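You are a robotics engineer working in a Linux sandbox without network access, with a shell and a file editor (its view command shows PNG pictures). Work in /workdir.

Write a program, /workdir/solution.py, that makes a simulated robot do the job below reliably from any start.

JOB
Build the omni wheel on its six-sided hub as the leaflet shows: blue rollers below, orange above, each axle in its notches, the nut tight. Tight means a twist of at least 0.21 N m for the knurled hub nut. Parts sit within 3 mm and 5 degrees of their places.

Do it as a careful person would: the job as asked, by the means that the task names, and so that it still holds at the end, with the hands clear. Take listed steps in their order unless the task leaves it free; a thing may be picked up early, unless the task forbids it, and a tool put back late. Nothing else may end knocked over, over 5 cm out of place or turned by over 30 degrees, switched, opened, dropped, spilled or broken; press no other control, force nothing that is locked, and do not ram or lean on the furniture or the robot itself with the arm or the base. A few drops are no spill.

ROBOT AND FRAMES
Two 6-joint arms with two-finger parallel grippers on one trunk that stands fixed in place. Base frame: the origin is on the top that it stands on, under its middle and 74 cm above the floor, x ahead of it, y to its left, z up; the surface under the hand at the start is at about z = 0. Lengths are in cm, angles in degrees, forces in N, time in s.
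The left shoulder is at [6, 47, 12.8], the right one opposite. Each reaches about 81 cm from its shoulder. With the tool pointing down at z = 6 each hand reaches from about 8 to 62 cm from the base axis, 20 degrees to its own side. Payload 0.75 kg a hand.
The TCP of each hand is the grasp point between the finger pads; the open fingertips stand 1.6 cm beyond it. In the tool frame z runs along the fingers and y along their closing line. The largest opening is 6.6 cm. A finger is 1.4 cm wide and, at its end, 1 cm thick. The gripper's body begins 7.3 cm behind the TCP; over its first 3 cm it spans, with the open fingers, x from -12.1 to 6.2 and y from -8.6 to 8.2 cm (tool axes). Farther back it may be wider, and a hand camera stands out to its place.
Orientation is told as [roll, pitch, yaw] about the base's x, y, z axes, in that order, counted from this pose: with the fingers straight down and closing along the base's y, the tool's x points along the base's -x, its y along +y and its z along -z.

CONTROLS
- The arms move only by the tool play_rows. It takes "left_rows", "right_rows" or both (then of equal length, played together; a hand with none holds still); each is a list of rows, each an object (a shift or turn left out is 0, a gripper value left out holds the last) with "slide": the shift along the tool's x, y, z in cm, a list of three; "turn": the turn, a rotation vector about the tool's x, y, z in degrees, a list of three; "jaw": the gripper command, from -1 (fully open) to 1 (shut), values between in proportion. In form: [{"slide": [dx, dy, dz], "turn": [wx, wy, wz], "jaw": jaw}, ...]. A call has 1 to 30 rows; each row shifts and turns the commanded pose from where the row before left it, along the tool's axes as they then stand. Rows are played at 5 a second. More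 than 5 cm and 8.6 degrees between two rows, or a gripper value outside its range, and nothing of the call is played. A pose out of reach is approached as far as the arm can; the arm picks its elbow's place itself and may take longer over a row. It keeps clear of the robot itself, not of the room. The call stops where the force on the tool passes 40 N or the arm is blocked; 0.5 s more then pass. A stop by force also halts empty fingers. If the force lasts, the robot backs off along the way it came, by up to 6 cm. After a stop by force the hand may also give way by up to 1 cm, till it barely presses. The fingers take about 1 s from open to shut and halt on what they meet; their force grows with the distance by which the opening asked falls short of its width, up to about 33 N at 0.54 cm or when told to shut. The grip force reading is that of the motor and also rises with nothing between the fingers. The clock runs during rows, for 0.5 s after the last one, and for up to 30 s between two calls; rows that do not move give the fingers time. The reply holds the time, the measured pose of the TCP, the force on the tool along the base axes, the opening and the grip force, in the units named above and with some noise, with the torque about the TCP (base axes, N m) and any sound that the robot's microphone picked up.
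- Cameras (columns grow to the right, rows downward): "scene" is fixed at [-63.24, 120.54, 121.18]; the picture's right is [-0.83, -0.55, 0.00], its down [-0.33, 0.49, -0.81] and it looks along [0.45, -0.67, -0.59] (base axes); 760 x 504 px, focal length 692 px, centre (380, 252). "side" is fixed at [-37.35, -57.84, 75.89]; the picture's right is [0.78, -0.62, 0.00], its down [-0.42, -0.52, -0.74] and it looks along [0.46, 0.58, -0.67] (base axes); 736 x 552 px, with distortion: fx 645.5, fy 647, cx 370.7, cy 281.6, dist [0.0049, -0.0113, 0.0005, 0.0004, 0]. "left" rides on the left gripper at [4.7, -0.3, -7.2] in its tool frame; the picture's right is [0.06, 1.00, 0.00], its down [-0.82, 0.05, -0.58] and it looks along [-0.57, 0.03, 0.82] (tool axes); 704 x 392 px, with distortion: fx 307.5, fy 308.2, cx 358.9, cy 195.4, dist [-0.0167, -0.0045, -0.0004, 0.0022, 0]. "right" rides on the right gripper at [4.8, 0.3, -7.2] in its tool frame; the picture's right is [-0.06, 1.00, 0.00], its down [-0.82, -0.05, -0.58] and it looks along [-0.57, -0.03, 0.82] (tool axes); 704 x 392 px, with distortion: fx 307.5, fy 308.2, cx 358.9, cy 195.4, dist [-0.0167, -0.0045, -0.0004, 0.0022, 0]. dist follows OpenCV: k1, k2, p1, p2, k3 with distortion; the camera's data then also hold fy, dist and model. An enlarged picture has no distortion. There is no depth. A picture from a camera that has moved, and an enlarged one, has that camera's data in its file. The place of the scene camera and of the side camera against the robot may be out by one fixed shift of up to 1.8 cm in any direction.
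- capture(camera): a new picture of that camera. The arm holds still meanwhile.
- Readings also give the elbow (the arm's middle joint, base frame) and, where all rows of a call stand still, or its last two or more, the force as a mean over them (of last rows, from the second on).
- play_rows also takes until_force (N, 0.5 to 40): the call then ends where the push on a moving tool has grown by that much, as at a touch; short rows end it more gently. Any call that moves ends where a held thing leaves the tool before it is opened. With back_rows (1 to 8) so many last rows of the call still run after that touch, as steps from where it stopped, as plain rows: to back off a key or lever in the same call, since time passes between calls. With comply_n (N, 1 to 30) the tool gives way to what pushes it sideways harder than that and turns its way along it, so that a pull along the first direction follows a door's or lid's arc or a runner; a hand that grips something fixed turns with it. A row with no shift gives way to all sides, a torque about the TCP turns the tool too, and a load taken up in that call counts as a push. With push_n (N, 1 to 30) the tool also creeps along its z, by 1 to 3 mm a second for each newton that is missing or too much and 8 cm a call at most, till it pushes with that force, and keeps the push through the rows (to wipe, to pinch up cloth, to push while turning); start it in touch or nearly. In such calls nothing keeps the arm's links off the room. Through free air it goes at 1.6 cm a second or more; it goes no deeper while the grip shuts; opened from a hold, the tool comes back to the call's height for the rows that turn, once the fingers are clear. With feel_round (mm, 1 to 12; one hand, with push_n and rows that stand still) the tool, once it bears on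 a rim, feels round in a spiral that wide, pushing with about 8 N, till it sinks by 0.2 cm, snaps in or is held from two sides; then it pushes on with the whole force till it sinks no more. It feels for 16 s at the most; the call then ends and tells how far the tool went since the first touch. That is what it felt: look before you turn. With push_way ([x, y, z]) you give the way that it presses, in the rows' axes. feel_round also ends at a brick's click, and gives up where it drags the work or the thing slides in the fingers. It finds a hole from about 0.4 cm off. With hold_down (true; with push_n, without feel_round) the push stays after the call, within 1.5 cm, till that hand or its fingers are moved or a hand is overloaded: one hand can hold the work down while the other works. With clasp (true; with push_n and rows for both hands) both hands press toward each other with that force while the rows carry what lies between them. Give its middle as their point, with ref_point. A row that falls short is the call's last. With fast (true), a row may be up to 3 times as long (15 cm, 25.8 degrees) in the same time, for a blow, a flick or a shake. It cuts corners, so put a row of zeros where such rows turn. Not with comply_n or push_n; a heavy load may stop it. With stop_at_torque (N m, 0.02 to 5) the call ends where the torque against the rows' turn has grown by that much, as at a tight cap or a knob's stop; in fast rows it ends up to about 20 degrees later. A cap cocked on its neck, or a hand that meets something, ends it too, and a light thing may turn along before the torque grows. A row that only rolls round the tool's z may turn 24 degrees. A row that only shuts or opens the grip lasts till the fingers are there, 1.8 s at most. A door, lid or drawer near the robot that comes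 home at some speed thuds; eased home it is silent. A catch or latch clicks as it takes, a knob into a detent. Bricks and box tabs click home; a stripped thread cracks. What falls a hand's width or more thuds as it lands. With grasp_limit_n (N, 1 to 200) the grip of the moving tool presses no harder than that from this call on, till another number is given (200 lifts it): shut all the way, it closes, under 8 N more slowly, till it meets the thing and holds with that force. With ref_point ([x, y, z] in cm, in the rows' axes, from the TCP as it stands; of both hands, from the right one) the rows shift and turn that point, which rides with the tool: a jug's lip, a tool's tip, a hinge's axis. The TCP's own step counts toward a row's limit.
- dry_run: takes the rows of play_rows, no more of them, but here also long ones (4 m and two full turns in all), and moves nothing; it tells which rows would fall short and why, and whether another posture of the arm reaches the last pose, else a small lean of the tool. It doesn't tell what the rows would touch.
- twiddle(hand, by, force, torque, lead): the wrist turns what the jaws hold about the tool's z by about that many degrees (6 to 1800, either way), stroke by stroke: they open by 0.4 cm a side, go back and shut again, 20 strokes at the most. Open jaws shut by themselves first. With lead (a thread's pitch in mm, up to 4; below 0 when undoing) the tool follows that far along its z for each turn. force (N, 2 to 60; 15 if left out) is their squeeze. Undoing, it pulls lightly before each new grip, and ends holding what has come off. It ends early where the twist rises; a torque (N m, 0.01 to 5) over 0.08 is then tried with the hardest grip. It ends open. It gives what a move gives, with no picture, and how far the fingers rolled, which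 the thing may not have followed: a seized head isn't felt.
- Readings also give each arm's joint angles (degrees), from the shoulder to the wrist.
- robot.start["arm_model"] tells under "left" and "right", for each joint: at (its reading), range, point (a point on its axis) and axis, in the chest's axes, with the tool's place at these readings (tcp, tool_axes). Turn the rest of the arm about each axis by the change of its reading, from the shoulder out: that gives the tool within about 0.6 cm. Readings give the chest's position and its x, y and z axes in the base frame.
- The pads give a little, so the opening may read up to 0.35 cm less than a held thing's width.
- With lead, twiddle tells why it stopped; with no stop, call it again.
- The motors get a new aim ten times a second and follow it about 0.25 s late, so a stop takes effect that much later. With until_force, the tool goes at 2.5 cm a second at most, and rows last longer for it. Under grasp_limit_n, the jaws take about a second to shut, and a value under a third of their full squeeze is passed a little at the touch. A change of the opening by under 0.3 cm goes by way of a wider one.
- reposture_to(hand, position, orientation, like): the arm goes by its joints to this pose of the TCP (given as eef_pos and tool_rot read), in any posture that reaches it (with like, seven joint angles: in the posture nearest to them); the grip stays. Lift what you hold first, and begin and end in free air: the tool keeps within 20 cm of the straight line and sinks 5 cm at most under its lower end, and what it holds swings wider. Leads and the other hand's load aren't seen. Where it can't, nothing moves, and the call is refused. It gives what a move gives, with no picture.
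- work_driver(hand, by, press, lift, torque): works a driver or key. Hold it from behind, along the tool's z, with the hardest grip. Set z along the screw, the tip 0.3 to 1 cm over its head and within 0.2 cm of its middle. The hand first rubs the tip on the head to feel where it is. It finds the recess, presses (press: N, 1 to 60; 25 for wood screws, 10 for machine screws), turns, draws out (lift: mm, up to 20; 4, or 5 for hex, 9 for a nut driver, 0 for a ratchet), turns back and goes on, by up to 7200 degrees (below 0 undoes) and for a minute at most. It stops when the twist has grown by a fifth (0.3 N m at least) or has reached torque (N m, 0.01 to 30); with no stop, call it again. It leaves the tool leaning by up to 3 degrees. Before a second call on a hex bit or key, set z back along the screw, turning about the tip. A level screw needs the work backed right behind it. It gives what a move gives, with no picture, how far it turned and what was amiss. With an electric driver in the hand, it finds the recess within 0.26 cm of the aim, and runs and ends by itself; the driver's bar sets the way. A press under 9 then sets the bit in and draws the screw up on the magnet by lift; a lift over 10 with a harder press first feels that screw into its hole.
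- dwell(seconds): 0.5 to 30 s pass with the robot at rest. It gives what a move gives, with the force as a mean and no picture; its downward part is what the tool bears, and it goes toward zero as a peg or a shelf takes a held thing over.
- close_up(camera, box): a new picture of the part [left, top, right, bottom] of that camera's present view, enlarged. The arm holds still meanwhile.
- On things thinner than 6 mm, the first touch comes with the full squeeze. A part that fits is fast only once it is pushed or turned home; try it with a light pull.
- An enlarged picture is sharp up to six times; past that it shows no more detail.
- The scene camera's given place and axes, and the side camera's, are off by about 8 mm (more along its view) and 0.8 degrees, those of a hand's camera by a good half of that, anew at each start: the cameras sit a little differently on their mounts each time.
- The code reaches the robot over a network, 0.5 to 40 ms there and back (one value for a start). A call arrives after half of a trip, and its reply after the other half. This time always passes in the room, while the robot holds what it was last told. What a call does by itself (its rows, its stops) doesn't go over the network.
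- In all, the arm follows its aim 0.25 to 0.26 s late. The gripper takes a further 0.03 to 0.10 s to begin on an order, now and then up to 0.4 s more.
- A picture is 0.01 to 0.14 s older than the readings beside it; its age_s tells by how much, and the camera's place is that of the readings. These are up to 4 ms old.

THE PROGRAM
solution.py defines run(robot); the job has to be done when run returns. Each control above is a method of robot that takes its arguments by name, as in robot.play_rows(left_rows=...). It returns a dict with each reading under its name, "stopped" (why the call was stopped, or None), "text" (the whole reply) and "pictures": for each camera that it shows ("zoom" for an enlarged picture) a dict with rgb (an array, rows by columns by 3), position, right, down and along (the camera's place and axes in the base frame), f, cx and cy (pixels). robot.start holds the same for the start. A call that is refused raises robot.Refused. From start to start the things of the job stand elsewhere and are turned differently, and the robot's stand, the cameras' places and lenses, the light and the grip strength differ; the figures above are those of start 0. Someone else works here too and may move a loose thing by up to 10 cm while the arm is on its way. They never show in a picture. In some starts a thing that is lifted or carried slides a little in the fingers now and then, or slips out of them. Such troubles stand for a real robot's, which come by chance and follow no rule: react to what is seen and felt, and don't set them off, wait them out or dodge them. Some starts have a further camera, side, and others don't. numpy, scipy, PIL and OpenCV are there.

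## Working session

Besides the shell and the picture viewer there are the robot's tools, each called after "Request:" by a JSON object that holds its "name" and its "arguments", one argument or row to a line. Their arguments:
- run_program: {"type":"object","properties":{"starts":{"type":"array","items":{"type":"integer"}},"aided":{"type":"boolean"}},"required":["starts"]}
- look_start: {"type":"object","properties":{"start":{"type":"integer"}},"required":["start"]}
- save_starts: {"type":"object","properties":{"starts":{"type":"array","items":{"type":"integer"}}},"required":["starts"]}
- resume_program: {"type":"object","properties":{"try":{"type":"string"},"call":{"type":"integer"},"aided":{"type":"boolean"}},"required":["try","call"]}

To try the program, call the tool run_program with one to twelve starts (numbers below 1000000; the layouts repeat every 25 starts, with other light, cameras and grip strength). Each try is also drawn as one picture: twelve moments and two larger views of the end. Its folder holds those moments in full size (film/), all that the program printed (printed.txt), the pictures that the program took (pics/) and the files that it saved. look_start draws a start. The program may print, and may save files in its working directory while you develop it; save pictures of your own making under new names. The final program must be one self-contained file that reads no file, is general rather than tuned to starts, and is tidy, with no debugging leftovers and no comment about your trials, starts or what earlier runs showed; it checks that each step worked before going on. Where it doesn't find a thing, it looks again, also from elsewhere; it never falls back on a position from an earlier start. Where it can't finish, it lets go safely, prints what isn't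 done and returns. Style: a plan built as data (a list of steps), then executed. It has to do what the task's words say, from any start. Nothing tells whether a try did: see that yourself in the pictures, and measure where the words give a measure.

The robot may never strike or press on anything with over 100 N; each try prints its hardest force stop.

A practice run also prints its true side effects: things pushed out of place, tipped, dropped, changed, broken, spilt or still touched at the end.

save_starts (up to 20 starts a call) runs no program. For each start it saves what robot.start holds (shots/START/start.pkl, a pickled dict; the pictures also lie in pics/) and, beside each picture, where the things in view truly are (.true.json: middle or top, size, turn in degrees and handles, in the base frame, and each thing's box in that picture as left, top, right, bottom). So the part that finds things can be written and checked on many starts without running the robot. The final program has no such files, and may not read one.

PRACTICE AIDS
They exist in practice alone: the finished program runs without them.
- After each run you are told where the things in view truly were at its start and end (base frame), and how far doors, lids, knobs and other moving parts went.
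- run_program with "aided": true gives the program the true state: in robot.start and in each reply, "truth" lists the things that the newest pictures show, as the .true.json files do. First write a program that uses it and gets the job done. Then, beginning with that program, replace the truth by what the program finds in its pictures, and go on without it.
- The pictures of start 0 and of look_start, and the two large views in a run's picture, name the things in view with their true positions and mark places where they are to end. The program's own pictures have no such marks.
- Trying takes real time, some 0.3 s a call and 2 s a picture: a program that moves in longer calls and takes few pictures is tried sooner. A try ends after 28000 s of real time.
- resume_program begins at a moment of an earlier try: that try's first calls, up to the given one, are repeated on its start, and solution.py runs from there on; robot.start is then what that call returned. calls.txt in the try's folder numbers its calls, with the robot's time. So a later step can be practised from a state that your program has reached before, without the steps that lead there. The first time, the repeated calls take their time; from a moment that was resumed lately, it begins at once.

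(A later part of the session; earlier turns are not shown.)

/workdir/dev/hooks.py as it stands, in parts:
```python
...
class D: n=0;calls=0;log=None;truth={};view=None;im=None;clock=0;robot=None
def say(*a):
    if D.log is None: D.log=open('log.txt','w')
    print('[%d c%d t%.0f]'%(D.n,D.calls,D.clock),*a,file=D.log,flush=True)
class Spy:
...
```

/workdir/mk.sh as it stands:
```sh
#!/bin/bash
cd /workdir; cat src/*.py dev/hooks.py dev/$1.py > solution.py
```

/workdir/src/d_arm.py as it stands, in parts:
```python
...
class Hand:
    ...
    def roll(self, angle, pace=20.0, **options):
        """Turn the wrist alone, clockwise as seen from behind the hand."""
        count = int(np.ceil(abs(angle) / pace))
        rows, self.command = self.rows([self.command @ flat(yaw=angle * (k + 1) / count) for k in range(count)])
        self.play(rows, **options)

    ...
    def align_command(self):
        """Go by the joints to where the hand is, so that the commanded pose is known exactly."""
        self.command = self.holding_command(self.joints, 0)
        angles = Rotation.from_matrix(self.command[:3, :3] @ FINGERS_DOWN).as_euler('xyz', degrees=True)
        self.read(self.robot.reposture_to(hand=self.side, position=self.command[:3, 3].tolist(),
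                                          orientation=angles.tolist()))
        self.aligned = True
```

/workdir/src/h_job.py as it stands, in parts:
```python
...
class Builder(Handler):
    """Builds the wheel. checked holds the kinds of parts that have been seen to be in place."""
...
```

```bash
cd /workdir; for r in runs/036* runs/037*; do echo == $r; grep -vE "fit |track| move " $r/log.txt | cut -c1-200 | head -70; done
```

```text
== runs/036_start13
[1 c735 t794]    recognise wheel  [0.77] 0.2s
[1 c735 t794] inspect star cover True [19.07 -0.7   0.01] -40.9
[2 c737 t797]    recognise wheel  [0.89] 0.2s
[2 c737 t797] NUT left 0.036 wheel yaw -40.8 [0.89 0.56 0.98 0.98 0.98]
[2 c743 t806] NOTE press op 2.3 2.26 z 7.00 lag 0.17 lean rad 0.01 side -0.11 F rad 5.2 side -0.4 z 32.3 M rad 0.15 side 0.01 z 0.00
[3 c745 t807] NOTE     s0.90 top [-0.05 -0.05 -0.03] slope [-0.1   0.02] yaw 156.1 nut -9.6 | read top [-0.04 -0.05 -0.07] [-0.03 -0.04] 156.0 F [1.2, -3.9, 33.2] M [0.05, -0.12, -0.02]
[3 c747 t810] NOTE   roll op 2.3 2.26 z 7.00 lag -0.46 lean rad -0.09 side -0.16 F rad 3.9 side -0.5 z 30.5 M rad 0.13 side -0.06 z 0.18
[4 c749 t811] NOTE     s0.89 top [-0.06 -0.03 -0.03] slope [-0.11  0.06] yaw 146.8 nut 1.3 | read top [-0.06 -0.05 -0.07] [-0.07 -0.05] 146.4 F [0.9, -3.3, 30.6] M [-0.04, -0.12, 0.07]
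[4 c751 t814] NOTE   roll op 2.3 2.26 z 7.00 lag -0.67 lean rad -0.12 side -0.14 F rad 2.9 side 0.0 z 30.6 M rad 0.09 side -0.04 z 0.22
[5 c753 t815] NOTE     s0.88 top [-0.06 -0.03 -0.03] slope [ 0.04 -0.04] yaw 137.6 nut -7.7 | read top [-0.08 -0.06 -0.07] [-0.06 -0.06] 136.6 F [0.3, -1.4, 30.5] M [-0.05, -0.12, 0.15]
[5 c755 t818] NOTE   roll op 2.3 2.26 z 7.02 lag -0.85 lean rad -0.08 side 0.07 F rad 3.1 side -0.2 z 31.6 M rad 0.28 side -0.09 z 0.28
[6 c757 t820] NOTE     s0.88 top [-0.06 -0.03 -0.04] slope [0.16 0.04] yaw 133.4 nut 7.9 | read top [-0.19 -0.01 -0.05] [ 0.15 -0.09] 126.7 F [0.3, -1.9, 30.5] M [-0.02, -0.26, 0.19]
[6 c759 t823] NOTE   roll op 2.3 2.26 z 7.02 lag -1.01 lean rad -0.15 side 0.02 F rad -0.3 side -0.6 z 30.5 M rad 0.20 side -0.19 z 0.24
[7 c761 t824] NOTE     s0.89 top [-0.07 -0.03 -0.04] slope [ 0.12 -0.01] yaw 132.2 nut 7.0 | read top [-0.22 -0.02 -0.05] [ 0.05 -0.15] 116.9 F [0.0, -0.2, 29.9] M [-0.11, -0.26, 0.18]
[8 c764 t830]    recognise wheel  [0.88] 0.2s
[8 c764 t830] NUT left 0.033 wheel yaw -56.3 [0.88 0.88 0.99 0.99 0.99 0.99]
[8 c770 t838] NOTE press op 2.3 2.24 z 7.01 lag 0.06 lean rad 0.00 side -0.00 F rad -1.4 side 0.5 z 25.3 M rad -0.06 side -0.29 z -0.02
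[9 c772 t840] NOTE     s0.92 top [-0.07  0.01 -0.04] slope [0.27 0.34] yaw 171.3 nut 6.8 | read top [-0.1   0.03 -0.06] [0.16 0.15] 171.3 F [0.6, 1.0, 26.2] M [-0.31, -0.03, -0.05]
[9 c774 t844] NOTE   roll op 2.3 2.24 z 7.00 lag -0.76 lean rad -0.11 side 0.18 F rad 0.1 side -0.7 z 30.2 M rad 0.21 side -0.12 z 0.28
[9 c776 t847] NOTE   roll op 2.3 2.24 z 7.00 lag -0.77 lean rad -0.09 side 0.23 F rad -0.5 side -0.1 z 30.9 M rad 0.27 side -0.16 z 0.29
[9 c778 t850] NOTE   roll op 2.3 2.25 z 7.00 lag -0.78 lean rad -0.08 side 0.40 F rad -0.2 side 0.4 z 30.5 M rad 0.29 side -0.15 z 0.28
[10 c780 t851] NOTE     s0.90 top [-0.08 -0.   -0.03] slope [0.55 0.26] yaw 170.5 nut 6.8 | read top [-0.2  -0.04 -0.07] [0.4  0.02] 156.9 F [0.2, 0.0, 30.1] M [-0.1, -0.32, 0.2]
[11 c783 t856]    recognise wheel  [0.89] 0.2s
[11 c783 t856] NUT left 0.029 wheel yaw -70.0 [0.89 0.89 0.98 0.98 0.98 0.98]
[11 c791 t868] NOTE press op 2.7 2.66 z 7.01 lag -0.02 lean rad 0.02 side -0.12 F rad -0.0 side -0.1 z 27.9 M rad 0.14 side -0.10 z -0.03
[12 c793 t869] NOTE     s0.89 top [-0.02  0.02 -0.06] slope [-0.02  0.29] yaw -175.1 nut 6.8 | read top [-0.01  0.03 -0.06] [-0.08  0.21] -175.1 F [0.2, -1.2, 28.5] M [-0.06, -0.15, 0.0]
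[12 c795 t872] NOTE   roll op 2.7 2.67 z 7.01 lag -0.53 lean rad 0.01 side -0.02 F rad 0.7 side -0.9 z 28.5 M rad 0.13 side -0.07 z 0.11
[12 c797 t874] NOTE   roll op 2.7 2.67 z 7.01 lag -0.44 lean rad 0.01 side -0.06 F rad 0.5 side 0.3 z 27.5 M rad 0.12 side -0.14 z 0.11
[12 c799 t876] NOTE   roll op 2.7 2.66 z 6.98 lag -0.45 lean rad -0.02 side -0.00 F rad 0.5 side 0.2 z 26.9 M rad 0.10 side -0.16 z 0.13
[13 c801 t877] NOTE     s0.89 top [-0.04  0.01 -0.05] slope [0.27 0.34] yaw 171.3 nut 5.9 | read top [-0.05 -0.02 -0.08] [0.09 0.18] 170.3 F [0.5, 0.5, 28.3] M [-0.09, -0.21, 0.07]
[14 c804 t882]    recognise wheel  [0.88] 0.1s
[14 c804 t882] NUT left 0.037 wheel yaw -71.0 [0.88 0.97 0.97 0.98 0.98]
[14 c810 t890] NOTE press op 1.9 1.85 z 7.00 lag -0.03 lean rad 0.03 side -0.22 F rad 3.8 side -0.0 z 29.9 M rad 0.12 side -0.03 z 0.00
[15 c812 t891] NOTE     s0.89 top [ 0.04  0.08 -0.05] slope [-0.08  0.27] yaw -173.8 nut 6.0 | read top [ 0.02  0.05 -0.06] [-0.05  0.29] -173.8 F [1.1, -3.2, 29.2] M [-0.01, -0.11, -0.03]
[15 c814 t894] NOTE   roll op 1.9 1.85 z 7.00 lag -0.85 lean rad -0.10 side 0.05 F rad 0.8 side 0.2 z 28.5 M rad 0.11 side -0.18 z 0.25
[15 c816 t896] NOTE   roll op 1.9 1.85 z 7.00 lag -0.76 lean rad -0.09 side 0.21 F rad 1.0 side -0.2 z 31.6 M rad 0.12 side -0.09 z 0.27
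[15 c818 t898] NOTE   roll op 1.9 1.85 z 7.00 lag -0.67 lean rad -0.00 side 0.17 F rad -2.0 side -0.1 z 28.6 M rad 0.13 side -0.24 z 0.26
[16 c820 t899] NOTE     s0.90 top [ 0.04  0.07 -0.04] slope [0.28 0.22] yaw -173.9 nut 5.8 | read top [-0.09  0.01 -0.07] [0.33 0.25] 171.6 F [-0.1, 2.7, 27.6] M [-0.21, -0.18, 0.21]
[17 c823 t904]    recognise wheel  [0.9] 0.1s
[17 c823 t904] NUT left 0.055 wheel yaw -85.7 [0.9  0.89 0.97 0.98 0.97 0.47]
[17 c826 t909] NOTE gripped 3.08 [19.01 -0.22  6.28]
[17 c830 t914] NOTE press op 0 3.08 z 5.59 lag 0.09 lean rad -0.01 side -0.22 F rad 5.1 side 0.7 z 32.0 M rad 0.10 side 0.19 z -0.07
[18 c832 t915] NOTE     s0.89 top [-0.11 -0.03 -1.46] slope [-0.19  0.28] yaw -159.4 nut 6.0 | read top [-0.14 -0.01 -1.47] [-0.2   0.18] -159.5 F [1.9, -5.1, 32.0] M [0.21, -0.04, -0.05]
[18 c834 t918] NOTE   roll op 0 3.08 z 5.59 lag -0.92 lean rad -0.02 side -0.35 F rad 3.4 side -0.4 z 30.6 M rad -0.03 side 0.07 z 0.28
[18 c836 t920] NOTE   roll op 0 3.08 z 5.59 lag -1.03 lean rad -0.05 side -0.41 F rad 2.8 side -0.7 z 30.0 M rad 0.05 side 0.07 z 0.28
[18 c838 t922] NOTE   roll op 0 3.08 z 5.60 lag -1.13 lean rad -0.01 side -0.37 F rad 4.0 side -1.1 z 29.4 M rad -0.04 side 0.02 z 0.24
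[19 c840 t923] NOTE     s0.88 top [-0.11 -0.03 -1.46] slope [-0.32  0.38] yaw -159.5 nut 5.9 | read top [-0.17  0.05 -1.47] [-0.29  0.25] -173.5 F [0.8, -3.8, 30.9] M [0.0, 0.08, 0.21]
[20 c844 t929]    recognise wheel  [0.91] 0.1s
[20 c844 t929] NUT left 0.042 wheel yaw -99.9 [0.91 0.91 0.96 0.96 0.95 0.96]
[20 c847 t933] NOTE gripped 3.11 [18.91 -0.01  6.31]
[20 c852 t939] NOTE press op 0 3.11 z 5.59 lag 0.08 lean rad -0.01 side -0.38 F rad 0.4 side -0.0 z 28.7 M rad 0.17 side -0.11 z -0.02
[21 c854 t940] NOTE     s0.90 top [-0.15 -0.03 -1.46] slope [-0.21  0.06] yaw -145.0 nut 5.6 | read top [-0.15 -0.01 -1.47] [-0.36  0.15] -144.8 F [-0.5, -0.1, 28.1] M [-0.12, -0.21, -0.01]
[21 c856 t943] NOTE   roll op 0 3.11 z 5.60 lag -0.63 lean rad -0.04 side -0.20 F rad -0.7 side -0.3 z 27.3 M rad 0.16 side -0.28 z 0.27
[21 c858 t946] NOTE   roll op 0 3.11 z 5.60 lag -0.64 lean rad -0.05 side -0.15 F rad -1.6 side 0.3 z 29.3 M rad 0.22 side -0.27 z 0.25
[21 c860 t947] NOTE   roll op 0 3.11 z 5.60 lag -0.85 lean rad -0.09 side -0.11 F rad 1.7 side -1.0 z 29.3 M rad -0.00 side -0.05 z 0.24
[22 c862 t948] NOTE     s0.89 top [-0.15 -0.03 -1.46] slope [-0.    0.09] yaw -145.0 nut 5.6 | read top [-0.24 -0.01 -1.46] [-0.13  0.14] -159.0 F [0.3, -0.8, 29.7] M [-0.05, 0.04, 0.17]
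[23 c866 t955]    recognise wheel  [0.91] 0.1s
[23 c866 t955] NUT left 0.043 wheel yaw -113.5 [0.91 0.9  0.98 0.98 0.98 0.98]
[23 c872 t963] NOTE press op 2.5 2.47 z 7.04 lag 0.06 lean rad 0.11 side -0.15 F rad 3.7 side 0.3 z 28.1 M rad 0.32 side -0.08 z -0.02
[24 c874 t964] NOTE     s0.92 top [-0.    0.05 -0.04] slope [0.04 0.31] yaw -131.6 nut 5.8 | read top [-0.    0.04 -0.03] [-0.1   0.29] -131.7 F [0.3, -2.3, 29.0] M [0.02, -0.37, 0.03]
[24 c876 t967] NOTE   roll op 2.5 2.5 z 7.01 lag -0.45 lean rad -0.00 side 0.04 F rad 1.0 side -0.9 z 30.5 M rad 0.34 side 0.06 z 0.15
[24 c878 t969] NOTE   roll op 2.5 2.49 z 7.01 lag -0.46 lean rad 0.01 side 0.09 F rad 1.7 side -0.4 z 32.4 M rad 0.35 side 0.04 z 0.22
[24 c880 t971] NOTE   roll op 2.5 2.52 z 7.00 lag -0.27 lean rad -0.01 side 0.06 F rad -2.0 side -0.5 z 27.2 M rad 0.16 side -0.18 z 0.14
[25 c882 t972] NOTE     s0.90 top [-0.07  0.03 -0.05] slope [0.22 0.03] yaw -145.4 nut 5.4 | read top [-0.08  0.01 -0.06] [0.18 0.17] -146.5 F [0.2, 2.2, 26.3] M [-0.15, -0.21, 0.13]
[26 c885 t978]    recognise wheel  [0.9] 0.2s
[26 c885 t978] NUT left 0.043 wheel yaw -114.7 [0.9  0.98 0.98 0.98 0.97]
[26 c891 t986] NOTE press op 2.3 2.24 z 7.01 lag 0.16 lean rad -0.09 side -0.16 F rad 0.2 side -0.3 z 28.3 M rad 0.11 side -0.14 z 0.00
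[27 c893 t987] NOTE     s0.91 top [-0.03 -0.01 -0.04] slope [0.07 0.18] yaw -130.5 nut 5.8 | read top [-0.02 -0.02 -0.05] [-0.06  0.13] -130.6 F [-0.5, -0.2, 29.8] M [-0.09, -0.16, -0.01]
[27 c895 t990] NOTE   roll op 2.3 2.24 z 7.02 lag -0.66 lean rad -0.12 side 0.23 F rad -1.9 side -0.9 z 27.0 M rad 0.16 side -0.20 z 0.20
[27 c897 t992] NOTE   roll op 2.3 2.24 z 7.02 lag -0.67 lean rad -0.09 side 0.19 F rad -0.4 side -0.5 z 31.5 M rad 0.20 side -0.07 z 0.24
== runs/037_start13
[1 c735 t794]    recognise wheel  [0.77] 0.1s
[1 c735 t794] inspect star cover True [19.06 -0.7   0.  ] -40.9
[2 c737 t797]    recognise wheel  [0.89] 0.1s
[2 c737 t797] NUT left 0.034 wheel yaw -40.8 [0.89 0.96 0.96 0.96 0.96]
[2 c743 t805] NOTE press op 2.0 35 0.32 z 7.00 yaw 114.8 Fz 31.1 Mz -0.03
[3 c745 t806] NOTE     s0.90 top [-0.14 -0.03 -0.03] slope [-0.06 -0.04] yaw 155.9 nut -9.5 | read top [-0.13 -0.02 -0.06] [-0.06  0.09] 155.7 F [0.9, -0.8, 31.1] M [-0.18, -0.14, -0.02]
[3 c746 t812] !! play_rows stopped in row 11 (left hand): the torque grew by the amount asked; the commanded pose is now the measured one
[3 c747 t813] NOTE   stop op 2.0 35 0.32 z 7.06 yaw 90.9 Fz -0.4 Mz -0.05
[4 c749 t814] NOTE     s0.38 top [-0.02 -0.02  0.65] slope [ 1.55 -0.61] yaw 166.2 nut 0.0 | read top [-0.22 -0.01  0.  ] [ 0.16 -0.11] 131.7 F [-0.8, 2.3, 0.2] M [-0.05, -0.01, -0.07]
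[5 c751 t817]    recognise wheel  [0.88] 0.1s
[5 c751 t817] NUT left 0.036 wheel yaw -42.9 [0.88 0.74 0.98 0.98 0.98]
[6 c754 t820]    recognise wheel  [0.89] 0.1s
[6 c754 t820] NUT left 0.031 wheel yaw -42.9 [0.89 0.95 0.94 0.94 0.52]
[6 c760 t828] NOTE press op 2.0 35 0.42 z 7.02 yaw 114.8 Fz 33.2 Mz -0.08
[7 c762 t829] NOTE     s0.90 top [-0.04 -0.06 -0.03] slope [-0.09  0.01] yaw 157.8 nut 8.3 | read top [-0.06 -0.04 -0.05] [-0.06  0.13] 157.8 F [1.0, -4.9, 33.7] M [0.12, -0.1, -0.06]
[7 c764 t835] NOTE   roll op 2.0 35 0.42 z 7.01 yaw 97.5 Fz 28.7 Mz 0.26
[8 c766 t836] NOTE     s0.92 top [-0.05 -0.06 -0.02] slope [0.38 0.01] yaw 155.5 nut 6.0 | read top [-0.25 -0.12 -0.05] [0.52 0.09] 140.4 F [-1.1, 2.3, 29.1] M [-0.27, -0.25, 0.21]
[9 c769 t841]    recognise wheel  [0.89] 0.2s
[9 c769 t841] NUT left 0.026 wheel yaw -58.2 [0.89 0.89 0.97 0.97 0.97 0.98]
[9 c777 t853] NOTE press op 2.0 35 0.38 z 7.01 yaw 114.9 Fz 30.0 Mz -0.07
[10 c779 t854] NOTE     s0.88 top [ 0.    0.08 -0.04] slope [0.07 0.29] yaw 173.1 nut 5.9 | read top [-0.02  0.08 -0.05] [-0.1   0.21] 173.2 F [0.3, 0.4, 29.8] M [-0.08, -0.09, -0.04]
[10 c780 t857] !! play_rows stopped in row 5 (left hand): the torque grew by the amount asked; the commanded pose is now the measured one
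[10 c781 t858] NOTE   stop op 2.0 35 0.38 z 7.07 yaw 106.8 Fz -1.0 Mz -0.08
[11 c783 t859] NOTE     s0.89 top [ 0.    0.08 -0.03] slope [0.38 0.14] yaw 173.7 nut 5.7 | read top [-0.15  0.08  0.01] [ 0.29 -0.01] 165.1 F [-0.9, 1.4, -0.4] M [-0.09, -0.02, -0.04]
[12 c785 t862]    recognise wheel  [0.89] 0.2s
[12 c785 t862] NUT left 0.038 wheel yaw -66.8 [0.89 0.98 0.97 0.98 0.97]
[13 c788 t866]    recognise wheel  [0.88] 0.2s
[13 c788 t866] NUT left 0.031 wheel yaw -66.9 [0.88 0.98 0.98 0.99 0.92]
[13 c794 t874] NOTE press op 2.0 35 0.35 z 7.01 yaw 114.8 Fz 31.4 Mz -0.03
[14 c796 t875] NOTE     s0.89 top [-0.03  0.01 -0.04] slope [0.1  0.26] yaw -178.4 nut 5.8 | read top [-0.02  0.01 -0.05] [-0.01  0.29] -178.3 F [-0.1, -1.0, 31.8] M [-0.12, -0.1, -0.05]
[14 c797 t877] !! play_rows stopped in row 3 (left hand): the torque grew by the amount asked; the commanded pose is now the measured one
[14 c798 t878] NOTE   stop op 2.0 35 0.35 z 7.05 yaw 109.8 Fz -0.9 Mz -0.08
[15 c800 t879] NOTE     s0.89 top [-0.04  0.   -0.02] slope [0.31 0.2 ] yaw -178.1 nut 5.9 | read top [-0.14 -0.   -0.01] [0.26 0.11] 176.7 F [-1.0, 2.4, 0.3] M [-0.03, -0.02, -0.09]
[16 c802 t882]    recognise wheel  [0.88] 0.2s
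[16 c802 t882] NUT left 0.033 wheel yaw -72.0 [0.88 0.97 0.97 0.97 0.97]
[17 c805 t885]    recognise wheel  [0.87] 0.2s
[17 c805 t885] NUT left 0.041 wheel yaw -72.0 [0.87 0.96 0.96 0.96 0.96]
[17 c811 t893] NOTE press op 2.0 35 0.32 z 6.99 yaw 114.9 Fz 32.4 Mz -0.02
[18 c813 t894] NOTE     s0.89 top [-0.01  0.04 -0.04] slope [0.01 0.22] yaw -173.1 nut 5.7 | read top [ 0.01  0.04 -0.08] [-0.01  0.29] -173.1 F [0.9, -1.9, 32.6] M [-0.07, -0.17, -0.01]
[18 c814 t896] !! play_rows stopped in row 3 (left hand): the torque grew by the amount asked; the commanded pose is now the measured one
[18 c815 t898] NOTE   stop op 2.0 35 0.32 z 7.06 yaw 113.5 Fz -0.1 Mz -0.02
[19 c817 t898] NOTE     s0.89 top [ 0.01  0.04 -0.03] slope [0.08 0.11] yaw -170.9 nut 5.9 | read top [-0.04  0.03 -0.01] [0.1  0.13] -174.5 F [-1.1, 1.1, -0.1] M [-0.02, -0.02, -0.06]
[20 c819 t901]    recognise wheel  [0.88] 0.2s
[20 c819 t901] NUT left 0.039 wheel yaw -75.6 [0.88 0.97 0.97 0.97 0.98]
[21 c822 t904]    recognise wheel  [0.88] 0.2s
[21 c822 t904] NUT left 0.035 wheel yaw -75.6 [0.88 0.96 0.96 0.96 0.96]
[21 c828 t912] NOTE press op 1.8 35 0.32 z 7.00 yaw 114.9 Fz 29.2 Mz 0.00
[22 c830 t913] NOTE     s0.90 top [-0.03  0.03 -0.04] slope [0.07 0.18] yaw -169.5 nut 5.9 | read top [-0.08  0.03 -0.07] [-0.06  0.26] -169.5 F [-0.5, 2.2, 29.2] M [-0.21, -0.16, -0.05]
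[22 c831 t915] !! play_rows stopped in row 3 (left hand): the torque grew by the amount asked; the commanded pose is now the measured one
[22 c832 t916] NOTE   stop op 1.8 35 0.32 z 7.05 yaw 113.6 Fz 0.6 Mz -0.05
[23 c834 t917] NOTE     s0.89 top [-0.03  0.03 -0.03] slope [0.05 0.21] yaw -168.7 nut 5.5 | read top [-0.12  0.04 -0.  ] [0.04 0.1 ] -170.8 F [0.2, 2.3, -0.3] M [-0.05, -0.05, -0.04]
[24 c836 t919]    recognise wheel  [0.89] 0.1s
[24 c836 t919] NUT left 0.036 wheel yaw -77.8 [0.89 0.97 0.97 0.97 0.97]
[25 c839 t922]    recognise wheel  [0.88] 0.1s
[25 c839 t922] NUT left 0.042 wheel yaw -77.8 [0.88 0.96 0.96 0.96 0.96]
[25 c845 t930] NOTE press op 1.6 35 0.32 z 7.02 yaw 114.9 Fz 30.0 Mz -0.01
[26 c847 t931] NOTE     s0.88 top [-0.05  0.03 -0.04] slope [0.09 0.22] yaw -167.3 nut 5.3 | read top [-0.08  0.02 -0.04] [0.04 0.21] -167.3 F [-0.3, 1.3, 30.6] M [-0.19, -0.21, -0.07]
[26 c848 t933] !! play_rows stopped in row 3 (left hand): the torque grew by the amount asked; the commanded pose is now the measured one
[26 c849 t934] NOTE   stop op 1.6 35 0.32 z 7.06 yaw 112.4 Fz -0.8 Mz -0.05
[27 c851 t935] NOTE     s0.88 top [-0.03  0.03 -0.03] slope [0.25 0.14] yaw -166.0 nut 5.3 | read top [-0.13  0.04 -0.  ] [ 0.22 -0.02] -169.8 F [0.4, 1.5, -0.2] M [-0.04, -0.05, -0.09]
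[28 c853 t937]    recognise wheel  [0.9] 0.2s
[28 c853 t937] NUT left 0.043 wheel yaw -81.7 [0.9  0.97 0.97 0.97 0.97]
[29 c856 t940]    recognise wheel  [0.89] 0.1s
[29 c856 t940] NUT left 0.034 wheel yaw -81.8 [0.89 0.97 0.97 0.97 0.96]
[29 c862 t948] NOTE press op 2.15 35 0.32 z 7.00 yaw 114.8 Fz 29.8 Mz -0.03
[30 c864 t949] NOTE     s0.89 top [-0.02  0.03 -0.04] slope [0.05 0.23] yaw -163.4 nut 5.2 | read top [-0.04  0.05 -0.06] [-0.02  0.2 ] -163.4 F [-0.3, 1.6, 29.9] M [-0.23, -0.1, -0.09]
[30 c865 t951] !! play_rows stopped in row 3 (left hand): the torque grew by the amount asked; the commanded pose is now the measured one
[30 c866 t952] NOTE   stop op 2.15 35 0.32 z 7.05 yaw 113.6 Fz -0.1 Mz -0.04
[31 c868 t953] NOTE     s0.89 top [-0.04  0.03 -0.03] slope [0.1  0.21] yaw -161.8 nut 5.1 | read top [-0.11  0.02 -0.  ] [0.07 0.14] -164.6 F [-1.5, 1.8, -0.4] M [-0.01, -0.01, -0.04]
[32 c870 t956]    recognise wheel  [0.9] 0.1s
```

```bash
cd /workdir; cat runs/038_start0/log.txt | cut -c1-220 | head -30; sed -n 70,100p <(grep -vE "fit |track| move " runs/037_start13/log.txt) | cut -c1-200; grep -n "tighten" -A60 runs/041_start24/log.txt | grep -vE "fit |track" | cut -c1-170 | head -60
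```

```text
[0 c1 t1] NOTE q [ 16.65 -10.88  80.87   0.02 110.12  16.71] [[-175. -104.    2. -175. -105. -175.]
 [ 175.   70.  178.  175.  126.  175.]]
[0 c12 t17] NOTE joint 5 at [ 0.02 80.   16.71] tool z [ 0.46  0.14 -0.88] x [-0.89  0.03 -0.46] half 0.329 mid 0.024  Mhalf -0.068 Mmid 0.004
[0 c22 t32] NOTE joint 3 at [ 0.02 80.   16.71] tool z [ 0.46  0.14 -0.88] x [-0.89  0.04 -0.46] half 0.182 mid 0.117  Mhalf -0.025 Mmid -0.021
[0 c33 t48] NOTE joint 3 at [-34.98  80.    16.71] tool z [ 0.57 -0.42 -0.71] x [-0.8  -0.09 -0.59] half 0.170 mid -0.210  Mhalf -0.025 Mmid 0.022
[0 c44 t65] NOTE joint 3 at [-74.98  80.    16.71] tool z [ 0.51 -0.84 -0.19] x [-0.73 -0.31 -0.61] half 0.232 mid -0.505  Mhalf -0.029 Mmid 0.022
[0 c55 t83] NOTE joint 5 at [-74.98  80.   -45.  ] tool z [ 0.51 -0.84 -0.19] x [-0.74 -0.54  0.39] half 0.388 mid 0.170  Mhalf -0.058 Mmid -0.014
[0 c66 t100] NOTE joint 5 at [-74.98  80.     0.  ] tool z [ 0.51 -0.84 -0.19] x [-0.83 -0.43 -0.36] half 0.449 mid 0.072  Mhalf -0.073 Mmid 0.002
[0 c77 t117] NOTE joint 5 at [-74.98  80.    45.  ] tool z [ 0.51 -0.84 -0.19] x [-0.43 -0.06 -0.9 ] half 0.386 mid -0.032  Mhalf -0.055 Mmid 0.000
[0 c88 t134] NOTE joint 5 at [-74.98  80.    90.  ] tool z [ 0.51 -0.84 -0.19] x [ 0.22  0.34 -0.91] half 0.324 mid -0.018  Mhalf -0.053 Mmid 0.020
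[32 c870 t956]    recognise wheel  [0.9] 0.1s
[32 c870 t956] NUT left 0.045 wheel yaw -84.7 [0.9  0.99 0.99 0.99 0.49]
[33 c873 t958]    recognise wheel  [0.89] 0.1s
[33 c873 t958] NUT left 0.046 wheel yaw -84.7 [0.89 0.98 0.98 0.98 0.99]
[33 c879 t967] NOTE press op 2.0 38 0.35 z 7.00 yaw 114.7 Fz 39.4 Mz -0.05
[34 c881 t968] NOTE     s0.91 top [-0.1   0.01 -0.04] slope [-0.08  0.29] yaw -160.7 nut 5.1 | read top [-0.12  0.02 -0.07] [-0.08  0.17] -160.6 F [2.4, -3.3, 39.6] M [-0.03, -0.06, -0.07]
[34 c882 t970] !! play_rows stopped in row 3 (left hand): the torque grew by the amount asked; the commanded pose is now the measured one
[34 c883 t971] NOTE   stop op 2.0 38 0.35 z 7.07 yaw 110.7 Fz 0.1 Mz -0.05
[35 c885 t972] NOTE     s0.90 top [-0.09  0.01 -0.03] slope [0.15 0.13] yaw -160.7 nut 4.8 | read top [-0.19  0.04  0.  ] [ 0.2  -0.02] -164.6 F [0.1, 2.1, -0.5] M [-0.05, -0.01, -0.05]
[36 c887 t974]    recognise wheel  [0.91] 0.2s
[36 c887 t974] NUT left 0.051 wheel yaw -88.7 [0.91 0.97 0.96 0.96 0.96]
[37 c890 t978]    recognise wheel  [0.9] 0.1s
[37 c890 t978] NUT left 0.052 wheel yaw -88.7 [0.9  0.97 0.97 0.97 0.5 ]
[37 c896 t986] NOTE press op 2.0 28 0.28 z 7.01 yaw 114.9 Fz 28.2 Mz -0.07
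[38 c898 t987] NOTE     s0.90 top [-0.13  0.08 -0.03] slope [-0.08  0.22] yaw -156.5 nut 5.0 | read top [-0.1   0.07 -0.05] [0.09 0.14] -156.4 F [0.6, -1.5, 28.9] M [-0.04, -0.05, -0.05]
[38 c899 t988] !! play_rows stopped in row 3 (left hand): the torque grew by the amount asked; the commanded pose is now the measured one
[38 c900 t989] NOTE   stop op 2.0 28 0.28 z 7.04 yaw 112.9 Fz -0.3 Mz -0.08
[39 c902 t990] NOTE     s0.91 top [-0.15  0.08 -0.02] slope [-0.21  0.16] yaw -155.0 nut 4.8 | read top [-0.12  0.08 -0.02] [0.14 0.  ] -158.4 F [-0.2, 2.1, -0.6] M [-0.05, 0.0, -0.05]
[40 c904 t992]    recognise wheel  [0.9] 0.2s
[40 c904 t992] NUT left 0.052 wheel yaw -92.0 [0.9  0.96 0.96 0.96 0.95]
922:[145 c974 t854] STEP tighten the nut left cpu 116
923-[145 c977 t859]  move l [18.9  5.7 12.1] yaw -90 miss [-0.08  0.17 -0.1 ]
924-[146 c978 t859]    recognise wheel  [0.75] 0.2s
926-[146 c978 t859] inspect star cover True [19.01  2.66 -0.01] -131.8
927-[146 c979 t862]  move l [19.   2.7  8.9] yaw -55 miss [-0.07  0.34 -0.39]
928-[147 c980 t862]    recognise wheel  [0.86] 0.1s
931-[147 c980 t862] NUT left 0.034 wheel yaw -131.8 [0.86 0.98 0.98 0.98 0.98]
932-[147 c982 t865]  move l [19.   2.8  7.4] yaw -55 miss [ 0.   -0.01  0.03]
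933-[147 c988 t882]  move l [19.   2.8  8.9] yaw -55 miss [-0.03  0.19 -0.29]
934-[148 c989 t882]    recognise wheel  [0.88] 0.1s
937-[148 c989 t882] NUT left 0.048 wheel yaw -150.8 [0.88 0.88 0.99 0.47 0.99 0.99]
938-[148 c991 t885]  move l [19.   3.   7.4] yaw -55 miss [-0.01 -0.03  0.06]
939-[148 c997 t899]  move l [19.   3.   8.9] yaw -55 miss [ 0.05  0.27 -0.24]
940-[149 c998 t899]    recognise wheel  [0.85] 0.1s
943-[149 c998 t899] NUT left 0.049 wheel yaw -136.7 [0.85 0.85 0.99 0.5  0.99 0.99]
944-[149 c1000 t903]  move l [19.4  3.4  7.4] yaw -55 miss [-0.13  0.01  0.01]
945-[149 c1001 t904]  move l [19.4  3.4  8.6] yaw -55 miss [-0.01  0.23 -0.14]
946-[149 c1002 t906]  move l [19.4  3.4  7.4] yaw -55 miss [ 0.1  -0.09  0.11]
947-[149 c1003 t907]  move l [19.4  3.4  8.6] yaw -55 miss [0.01 0.06 0.04]
948-[149 c1004 t909]  move l [19.4  3.4  7.4] yaw -55 miss [ 0.04 -0.05 -0.02]
949:[149 c1009 t922] Trouble tighten the nut Trouble('the nut does not take the twist') | tighten_nut:1774
950-[149 c1009 t922] TRUTH hub [19.3  3.   3.5] -5.0 0 [('low', 'r0.0', 1.6, -4.0, 0), ('mid', 'r0.1', 3.6, -64.0, 0), ('sta', 'r0.1', 5.3, 176.0, 0), ('blu', 'r3.9', 2.0
951-[149 c1009 t922] STEP empty the hands  cpu 119
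952-[149 c1011 t924]  move l [19.7  3.5 10.5] yaw -104 miss [ 0.05  0.12 -0.17]
953-[149 c1012 t926] TRUTH hub [19.3  3.   3.5] -5.0 0 [('low', 'r0.0', 1.6, -4.0, 0), ('mid', 'r0.1', 3.6, -64.0, 0), ('sta', 'r0.1', 5.3, 176.0, 0), ('blu', 'r3.9', 2.0
954:[149 c1012 t926] STEP tighten the nut left cpu 119
955-[149 c1015 t928]  move l [19.4  6.3 12.1] yaw -90 miss [ 0.    0.02 -0.03]
956-[150 c1016 t928]    recognise wheel  [0.76] 0.1s
958-[150 c1016 t928] inspect star cover True [19.68  3.59 -0.01] -123.8
959-[150 c1017 t930]  move l [19.7  3.6  8.9] yaw -55 miss [ 0.03  0.1  -0.03]
960-[151 c1018 t930]    recognise wheel  [0.86] 0.1s
963-[151 c1018 t930] NUT left 0.031 wheel yaw -123.8 [0.86 0.51 1.   1.   1.  ]
964-[151 c1020 t934]  move l [19.7  3.7  7.4] yaw -55 miss [-0.13 -0.07 -0.02]
965-[151 c1021 t935]  move l [19.7  3.7  8.6] yaw -55 miss [ 0.04  0.   -0.05]
966-[151 c1022 t936]  move l [19.7  3.7  7.4] yaw -55 miss [ 0.06 -0.03  0.1 ]
967-[151 c1028 t951]  move l [19.7  3.7  8.9] yaw -55 miss [ 0.03 -0.06  0.1 ]
968-[152 c1029 t951]    recognise wheel  [0.85] 0.1s
971-[152 c1029 t951] NUT left 0.015 wheel yaw -111.5 [0.85 0.84 0.4  1.   1.   1.  ]
972-[152 c1031 t954]  move l [19.9  3.9  7.4] yaw -55 miss [-0.06 -0.   -0.01]
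973-[152 c1037 t969]  move l [19.9  3.9  8.9] yaw -55 miss [0.09 0.04 0.  ]
974-[153 c1038 t969]    recognise wheel  [0.84] 0.2s
977-[153 c1038 t969] NUT left 0.017 wheel yaw -99.8 [0.84 0.51 0.53 0.99 0.99]
978-[153 c1040 t972]  move l [20.   4.1  7.4] yaw -55 miss [-0.15 -0.05 -0.07]
979-[153 c1041 t974]  move l [20.   4.1  8.6] yaw -55 miss [-0.    0.08 -0.05]
980-[153 c1042 t975]  move l [20.   4.1  7.4] yaw -55 miss [ 0.01  0.02 -0.01]
981:[153 c1047 t988] Trouble tighten the nut Trouble('the nut does not take the twist') | tighten_nut:1774
982-[153 c1047 t988] TRUTH hub [19.6  3.8  3.5] -148.0 0 [('low', 'r0.1', 1.6, -148.0, 0), ('mid', 'r0.1', 3.6, 152.0, 0), ('sta', 'r0.1', 5.3, 32.0, 0), ('blu', 'r3.9', 
983-[153 c1047 t988] STEP empty the hands  cpu 121
984-[153 c1049 t991]  move l [20.1  4.4 10.5] yaw -104 miss [-0.    0.03 -0.12]
985-[153 c1050 t992] TRUTH hub [19.6  3.8  3.5] -148.0 0 [('low', 'r0.1', 1.6, -148.0, 0), ('mid', 'r0.1', 3.6, 152.0, 0), ('sta', 'r0.1', 5.3, 32.0, 0), ('blu', 'r3.9', 
986:[153 c1050 t992] STEP tighten the nut left cpu 121
987-[153 c1053 t994]  move l [20.   7.1 12.1] yaw -90 miss [ 0.03  0.01 -0.07]
988-[154 c1054 t994]    recognise wheel  [0.77] 0.2s
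990-[154 c1054 t994] inspect star cover True [20.03  4.23 -0.02] -87.4
991-[154 c1055 t996]  move l [20.   4.3  8.8] yaw -55 miss [-0.07  0.05 -0.11]
992-[155 c1056 t996]    recognise wheel  [0.86] 0.2s
995-[155 c1056 t996] NUT left 0.032 wheel yaw -87.4 [0.86 0.99 0.99 0.99 0.99]
996-[155 c1058 t1000]  move l [20.   4.3  7.4] yaw -55 miss [-0.12 -0.04  0.06]
997-[155 c1059 t1001]  move l [20.   4.3  8.6] yaw -55 miss [-0.01 -0.02  0.01]
998-[155 c1060 t1003]  move l [20.   4.3  7.4] yaw -55 miss [0.09 0.03 0.21]
```

```bash
cd /workdir; cat > dev/e25.py <<'EOF'
def run(robot):
    D.robot=robot=Spy(robot);b=Builder(robot)
    for h in b.hands:
        h.align_command()
        for tq in (.02,.04,.06,.09,.12,.16):
            h.roll(-8,pace=2.7);r=robot.dwell(seconds=.5);m0=r[h.side+'_moment'][2]
            try:
                h.roll(16,pace=2.7,stop_at_torque=tq);r=robot.dwell(seconds=.5);say('NOTE',h.side,tq,'no stop',m0,r[h.side+'_moment'][2])
            except Stopped as s:
                say('NOTE',h.side,tq,m0,s);h.align_command()
EOF
./mk.sh e25
```

```text
(no output)
```

Request:
{"name": "run_program", "arguments": {
  "starts": [24,0],
  "aided": true
}}

```text
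start 24: the program ran to its end; ended at 71 s after 50 calls; force stops 0; side effects: none; picture: runs/042_start24/film.png
truly, at the start (base frame, cm): six-sided hub middle [19.6, 2.1, 3.5], turned -100.0 degrees; lower carrier middle [15.7, 18.0, 1.2], turned -103.0 degrees; middle carrier middle [19.8, -13.3, 1.6], turned -94.0 degrees; star cover middle [18.9, -25.9, 0.8], turned -94.0 degrees; blue roller middle [5.3, 33.5, 1.5], turned -103.0 degrees; blue roller middle [3.8, 26.7, 1.5], turned -103.0 degrees; blue roller middle [2.2, 19.9, 1.5], turned -103.0 degrees; blue roller middle [10.0, 32.5, 1.5], turned -103.0 degrees; blue roller middle [8.5, 25.6, 1.5], turned -103.0 degrees; blue roller middle [6.9, 18.8, 1.5], turned -103.0 degrees; orange roller middle [6.3, -11.7, 1.5], turned -94.0 degrees; orange roller middle [5.8, -18.7, 1.5], turned -94.0 degrees; orange roller middle [5.3, -25.7, 1.5], turned -94.0 degrees; orange roller middle [11.0, -12.1, 1.5], turned -94.0 degrees; orange roller middle [10.6, -19.0, 1.5], turned -94.0 degrees; orange roller middle [10.1, -26.0, 1.5], turned -94.0 degrees
truly, at the end (base frame, cm): six-sided hub middle [19.6, 2.1, 3.5], turned -100.0 degrees; lower carrier middle [15.7, 18.0, 1.2], turned -103.0 degrees; middle carrier middle [19.8, -13.3, 1.6], turned -94.0 degrees; star cover middle [18.9, -25.9, 0.8], turned -94.0 degrees; blue roller middle [5.3, 33.5, 1.5], turned -103.0 degrees; blue roller middle [3.8, 26.7, 1.5], turned -103.0 degrees; blue roller middle [2.2, 19.9, 1.5], turned -103.0 degrees; blue roller middle [10.0, 32.5, 1.5], turned -103.0 degrees; blue roller middle [8.5, 25.6, 1.5], turned -103.0 degrees; blue roller middle [6.9, 18.8, 1.5], turned -103.0 degrees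; orange roller middle [6.3, -11.7, 1.5], turned -94.0 degrees; orange roller middle [5.8, -18.7, 1.5], turned -94.0 degrees; orange roller middle [5.3, -25.7, 1.5], turned -94.0 degrees; orange roller middle [11.0, -12.1, 1.5], turned -94.0 degrees; orange roller middle [10.6, -19.0, 1.5], turned -94.0 degrees; orange roller middle [10.1, -26.0, 1.5], turned -94.0 degrees

start 0: the program ran to its end; ended at 68 s after 50 calls; force stops 0; side effects: none; picture: runs/042_start0/film.png
truly, at the start (base frame, cm): six-sided hub middle [18.5, -5.9, 3.5], turned -114.0 degrees; lower carrier middle [14.5, 13.9, 1.2], turned -93.0 degrees; middle carrier middle [15.0, -21.1, 1.6], turned -93.0 degrees; star cover middle [14.5, -33.7, 0.8], turned -93.0 degrees; blue roller middle [1.6, 27.5, 1.5], turned -93.0 degrees; blue roller middle [1.2, 20.5, 1.5], turned -93.0 degrees; blue roller middle [0.8, 13.5, 1.5], turned -93.0 degrees; blue roller middle [6.4, 27.2, 1.5], turned -93.0 degrees; blue roller middle [6.0, 20.2, 1.5], turned -93.0 degrees; blue roller middle [5.6, 13.2, 1.5], turned -93.0 degrees; orange roller middle [1.5, -19.8, 1.5], turned -93.0 degrees; orange roller middle [1.2, -26.8, 1.5], turned -93.0 degrees; orange roller middle [0.8, -33.8, 1.5], turned -93.0 degrees; orange roller middle [6.3, -20.0, 1.5], turned -93.0 degrees; orange roller middle [6.0, -27.0, 1.5], turned -93.0 degrees; orange roller middle [5.6, -34.0, 1.5], turned -93.0 degrees
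truly, at the end (base frame, cm): six-sided hub middle [18.5, -5.9, 3.5], turned -114.0 degrees; lower carrier middle [14.5, 13.9, 1.2], turned -93.0 degrees; middle carrier middle [15.0, -21.1, 1.6], turned -93.0 degrees; star cover middle [14.5, -33.7, 0.8], turned -93.0 degrees; blue roller middle [1.6, 27.5, 1.5], turned -93.0 degrees; blue roller middle [1.2, 20.5, 1.5], turned -93.0 degrees; blue roller middle [0.8, 13.5, 1.5], turned -93.0 degrees; blue roller middle [6.4, 27.2, 1.5], turned -93.0 degrees; blue roller middle [6.0, 20.2, 1.5], turned -93.0 degrees; blue roller middle [5.6, 13.2, 1.5], turned -93.0 degrees; orange roller middle [1.5, -19.8, 1.5], turned -93.0 degrees; orange roller middle [1.2, -26.8, 1.5], turned -93.0 degrees; orange roller middle [0.8, -33.8, 1.5], turned -93.0 degrees; orange roller middle [6.3, -20.0, 1.5], turned -93.0 degrees; orange roller middle [6.0, -27.0, 1.5], turned -93.0 degrees; orange roller middle [5.6, -34.0, 1.5], turned -93.0 degrees
```

```bash
cd /workdir; grep NOTE runs/042_*/log.txt | cut -c1-200
```

```text
runs/042_start0/log.txt:[0 c5 t6] NOTE left 0.02 no stop -0.05 0.06
runs/042_start0/log.txt:[0 c9 t13] NOTE left 0.04 no stop -0.07 0.06
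runs/042_start0/log.txt:[0 c13 t18] NOTE left 0.06 no stop -0.07 0.05
runs/042_start0/log.txt:[0 c17 t24] NOTE left 0.09 no stop -0.06 0.05
runs/042_start0/log.txt:[0 c21 t29] NOTE left 0.12 no stop -0.07 0.05
runs/042_start0/log.txt:[0 c25 t34] NOTE left 0.16 no stop -0.08 0.04
runs/042_start0/log.txt:[0 c30 t40] NOTE right 0.02 no stop -0.07 0.01
runs/042_start0/log.txt:[0 c34 t46] NOTE right 0.04 no stop -0.03 0.02
runs/042_start0/log.txt:[0 c38 t52] NOTE right 0.06 no stop -0.05 0.05
runs/042_start0/log.txt:[0 c42 t58] NOTE right 0.09 no stop -0.09 0.03
runs/042_start0/log.txt:[0 c46 t63] NOTE right 0.12 no stop -0.05 0.09
runs/042_start0/log.txt:[0 c50 t68] NOTE right 0.16 no stop -0.07 0.06
runs/042_start24/log.txt:[0 c5 t7] NOTE left 0.02 no stop -0.09 0.05
runs/042_start24/log.txt:[0 c9 t13] NOTE left 0.04 no stop -0.02 0.05
runs/042_start24/log.txt:[0 c13 t19] NOTE left 0.06 no stop -0.04 0.03
runs/042_start24/log.txt:[0 c17 t24] NOTE left 0.09 no stop -0.04 0.06
runs/042_start24/log.txt:[0 c21 t30] NOTE left 0.12 no stop -0.05 0.08
runs/042_start24/log.txt:[0 c25 t35] NOTE left 0.16 no stop -0.02 0.04
runs/042_start24/log.txt:[0 c30 t42] NOTE right 0.02 no stop -0.03 0.07
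runs/042_start24/log.txt:[0 c34 t48] NOTE right 0.04 no stop -0.05 0.04
runs/042_start24/log.txt:[0 c38 t54] NOTE right 0.06 no stop -0.08 0.05
runs/042_start24/log.txt:[0 c42 t60] NOTE right 0.09 no stop -0.07 0.09
runs/042_start24/log.txt:[0 c46 t66] NOTE right 0.12 no stop -0.07 0.07
runs/042_start24/log.txt:[0 c50 t71] NOTE right 0.16 no stop -0.07 0.06
```

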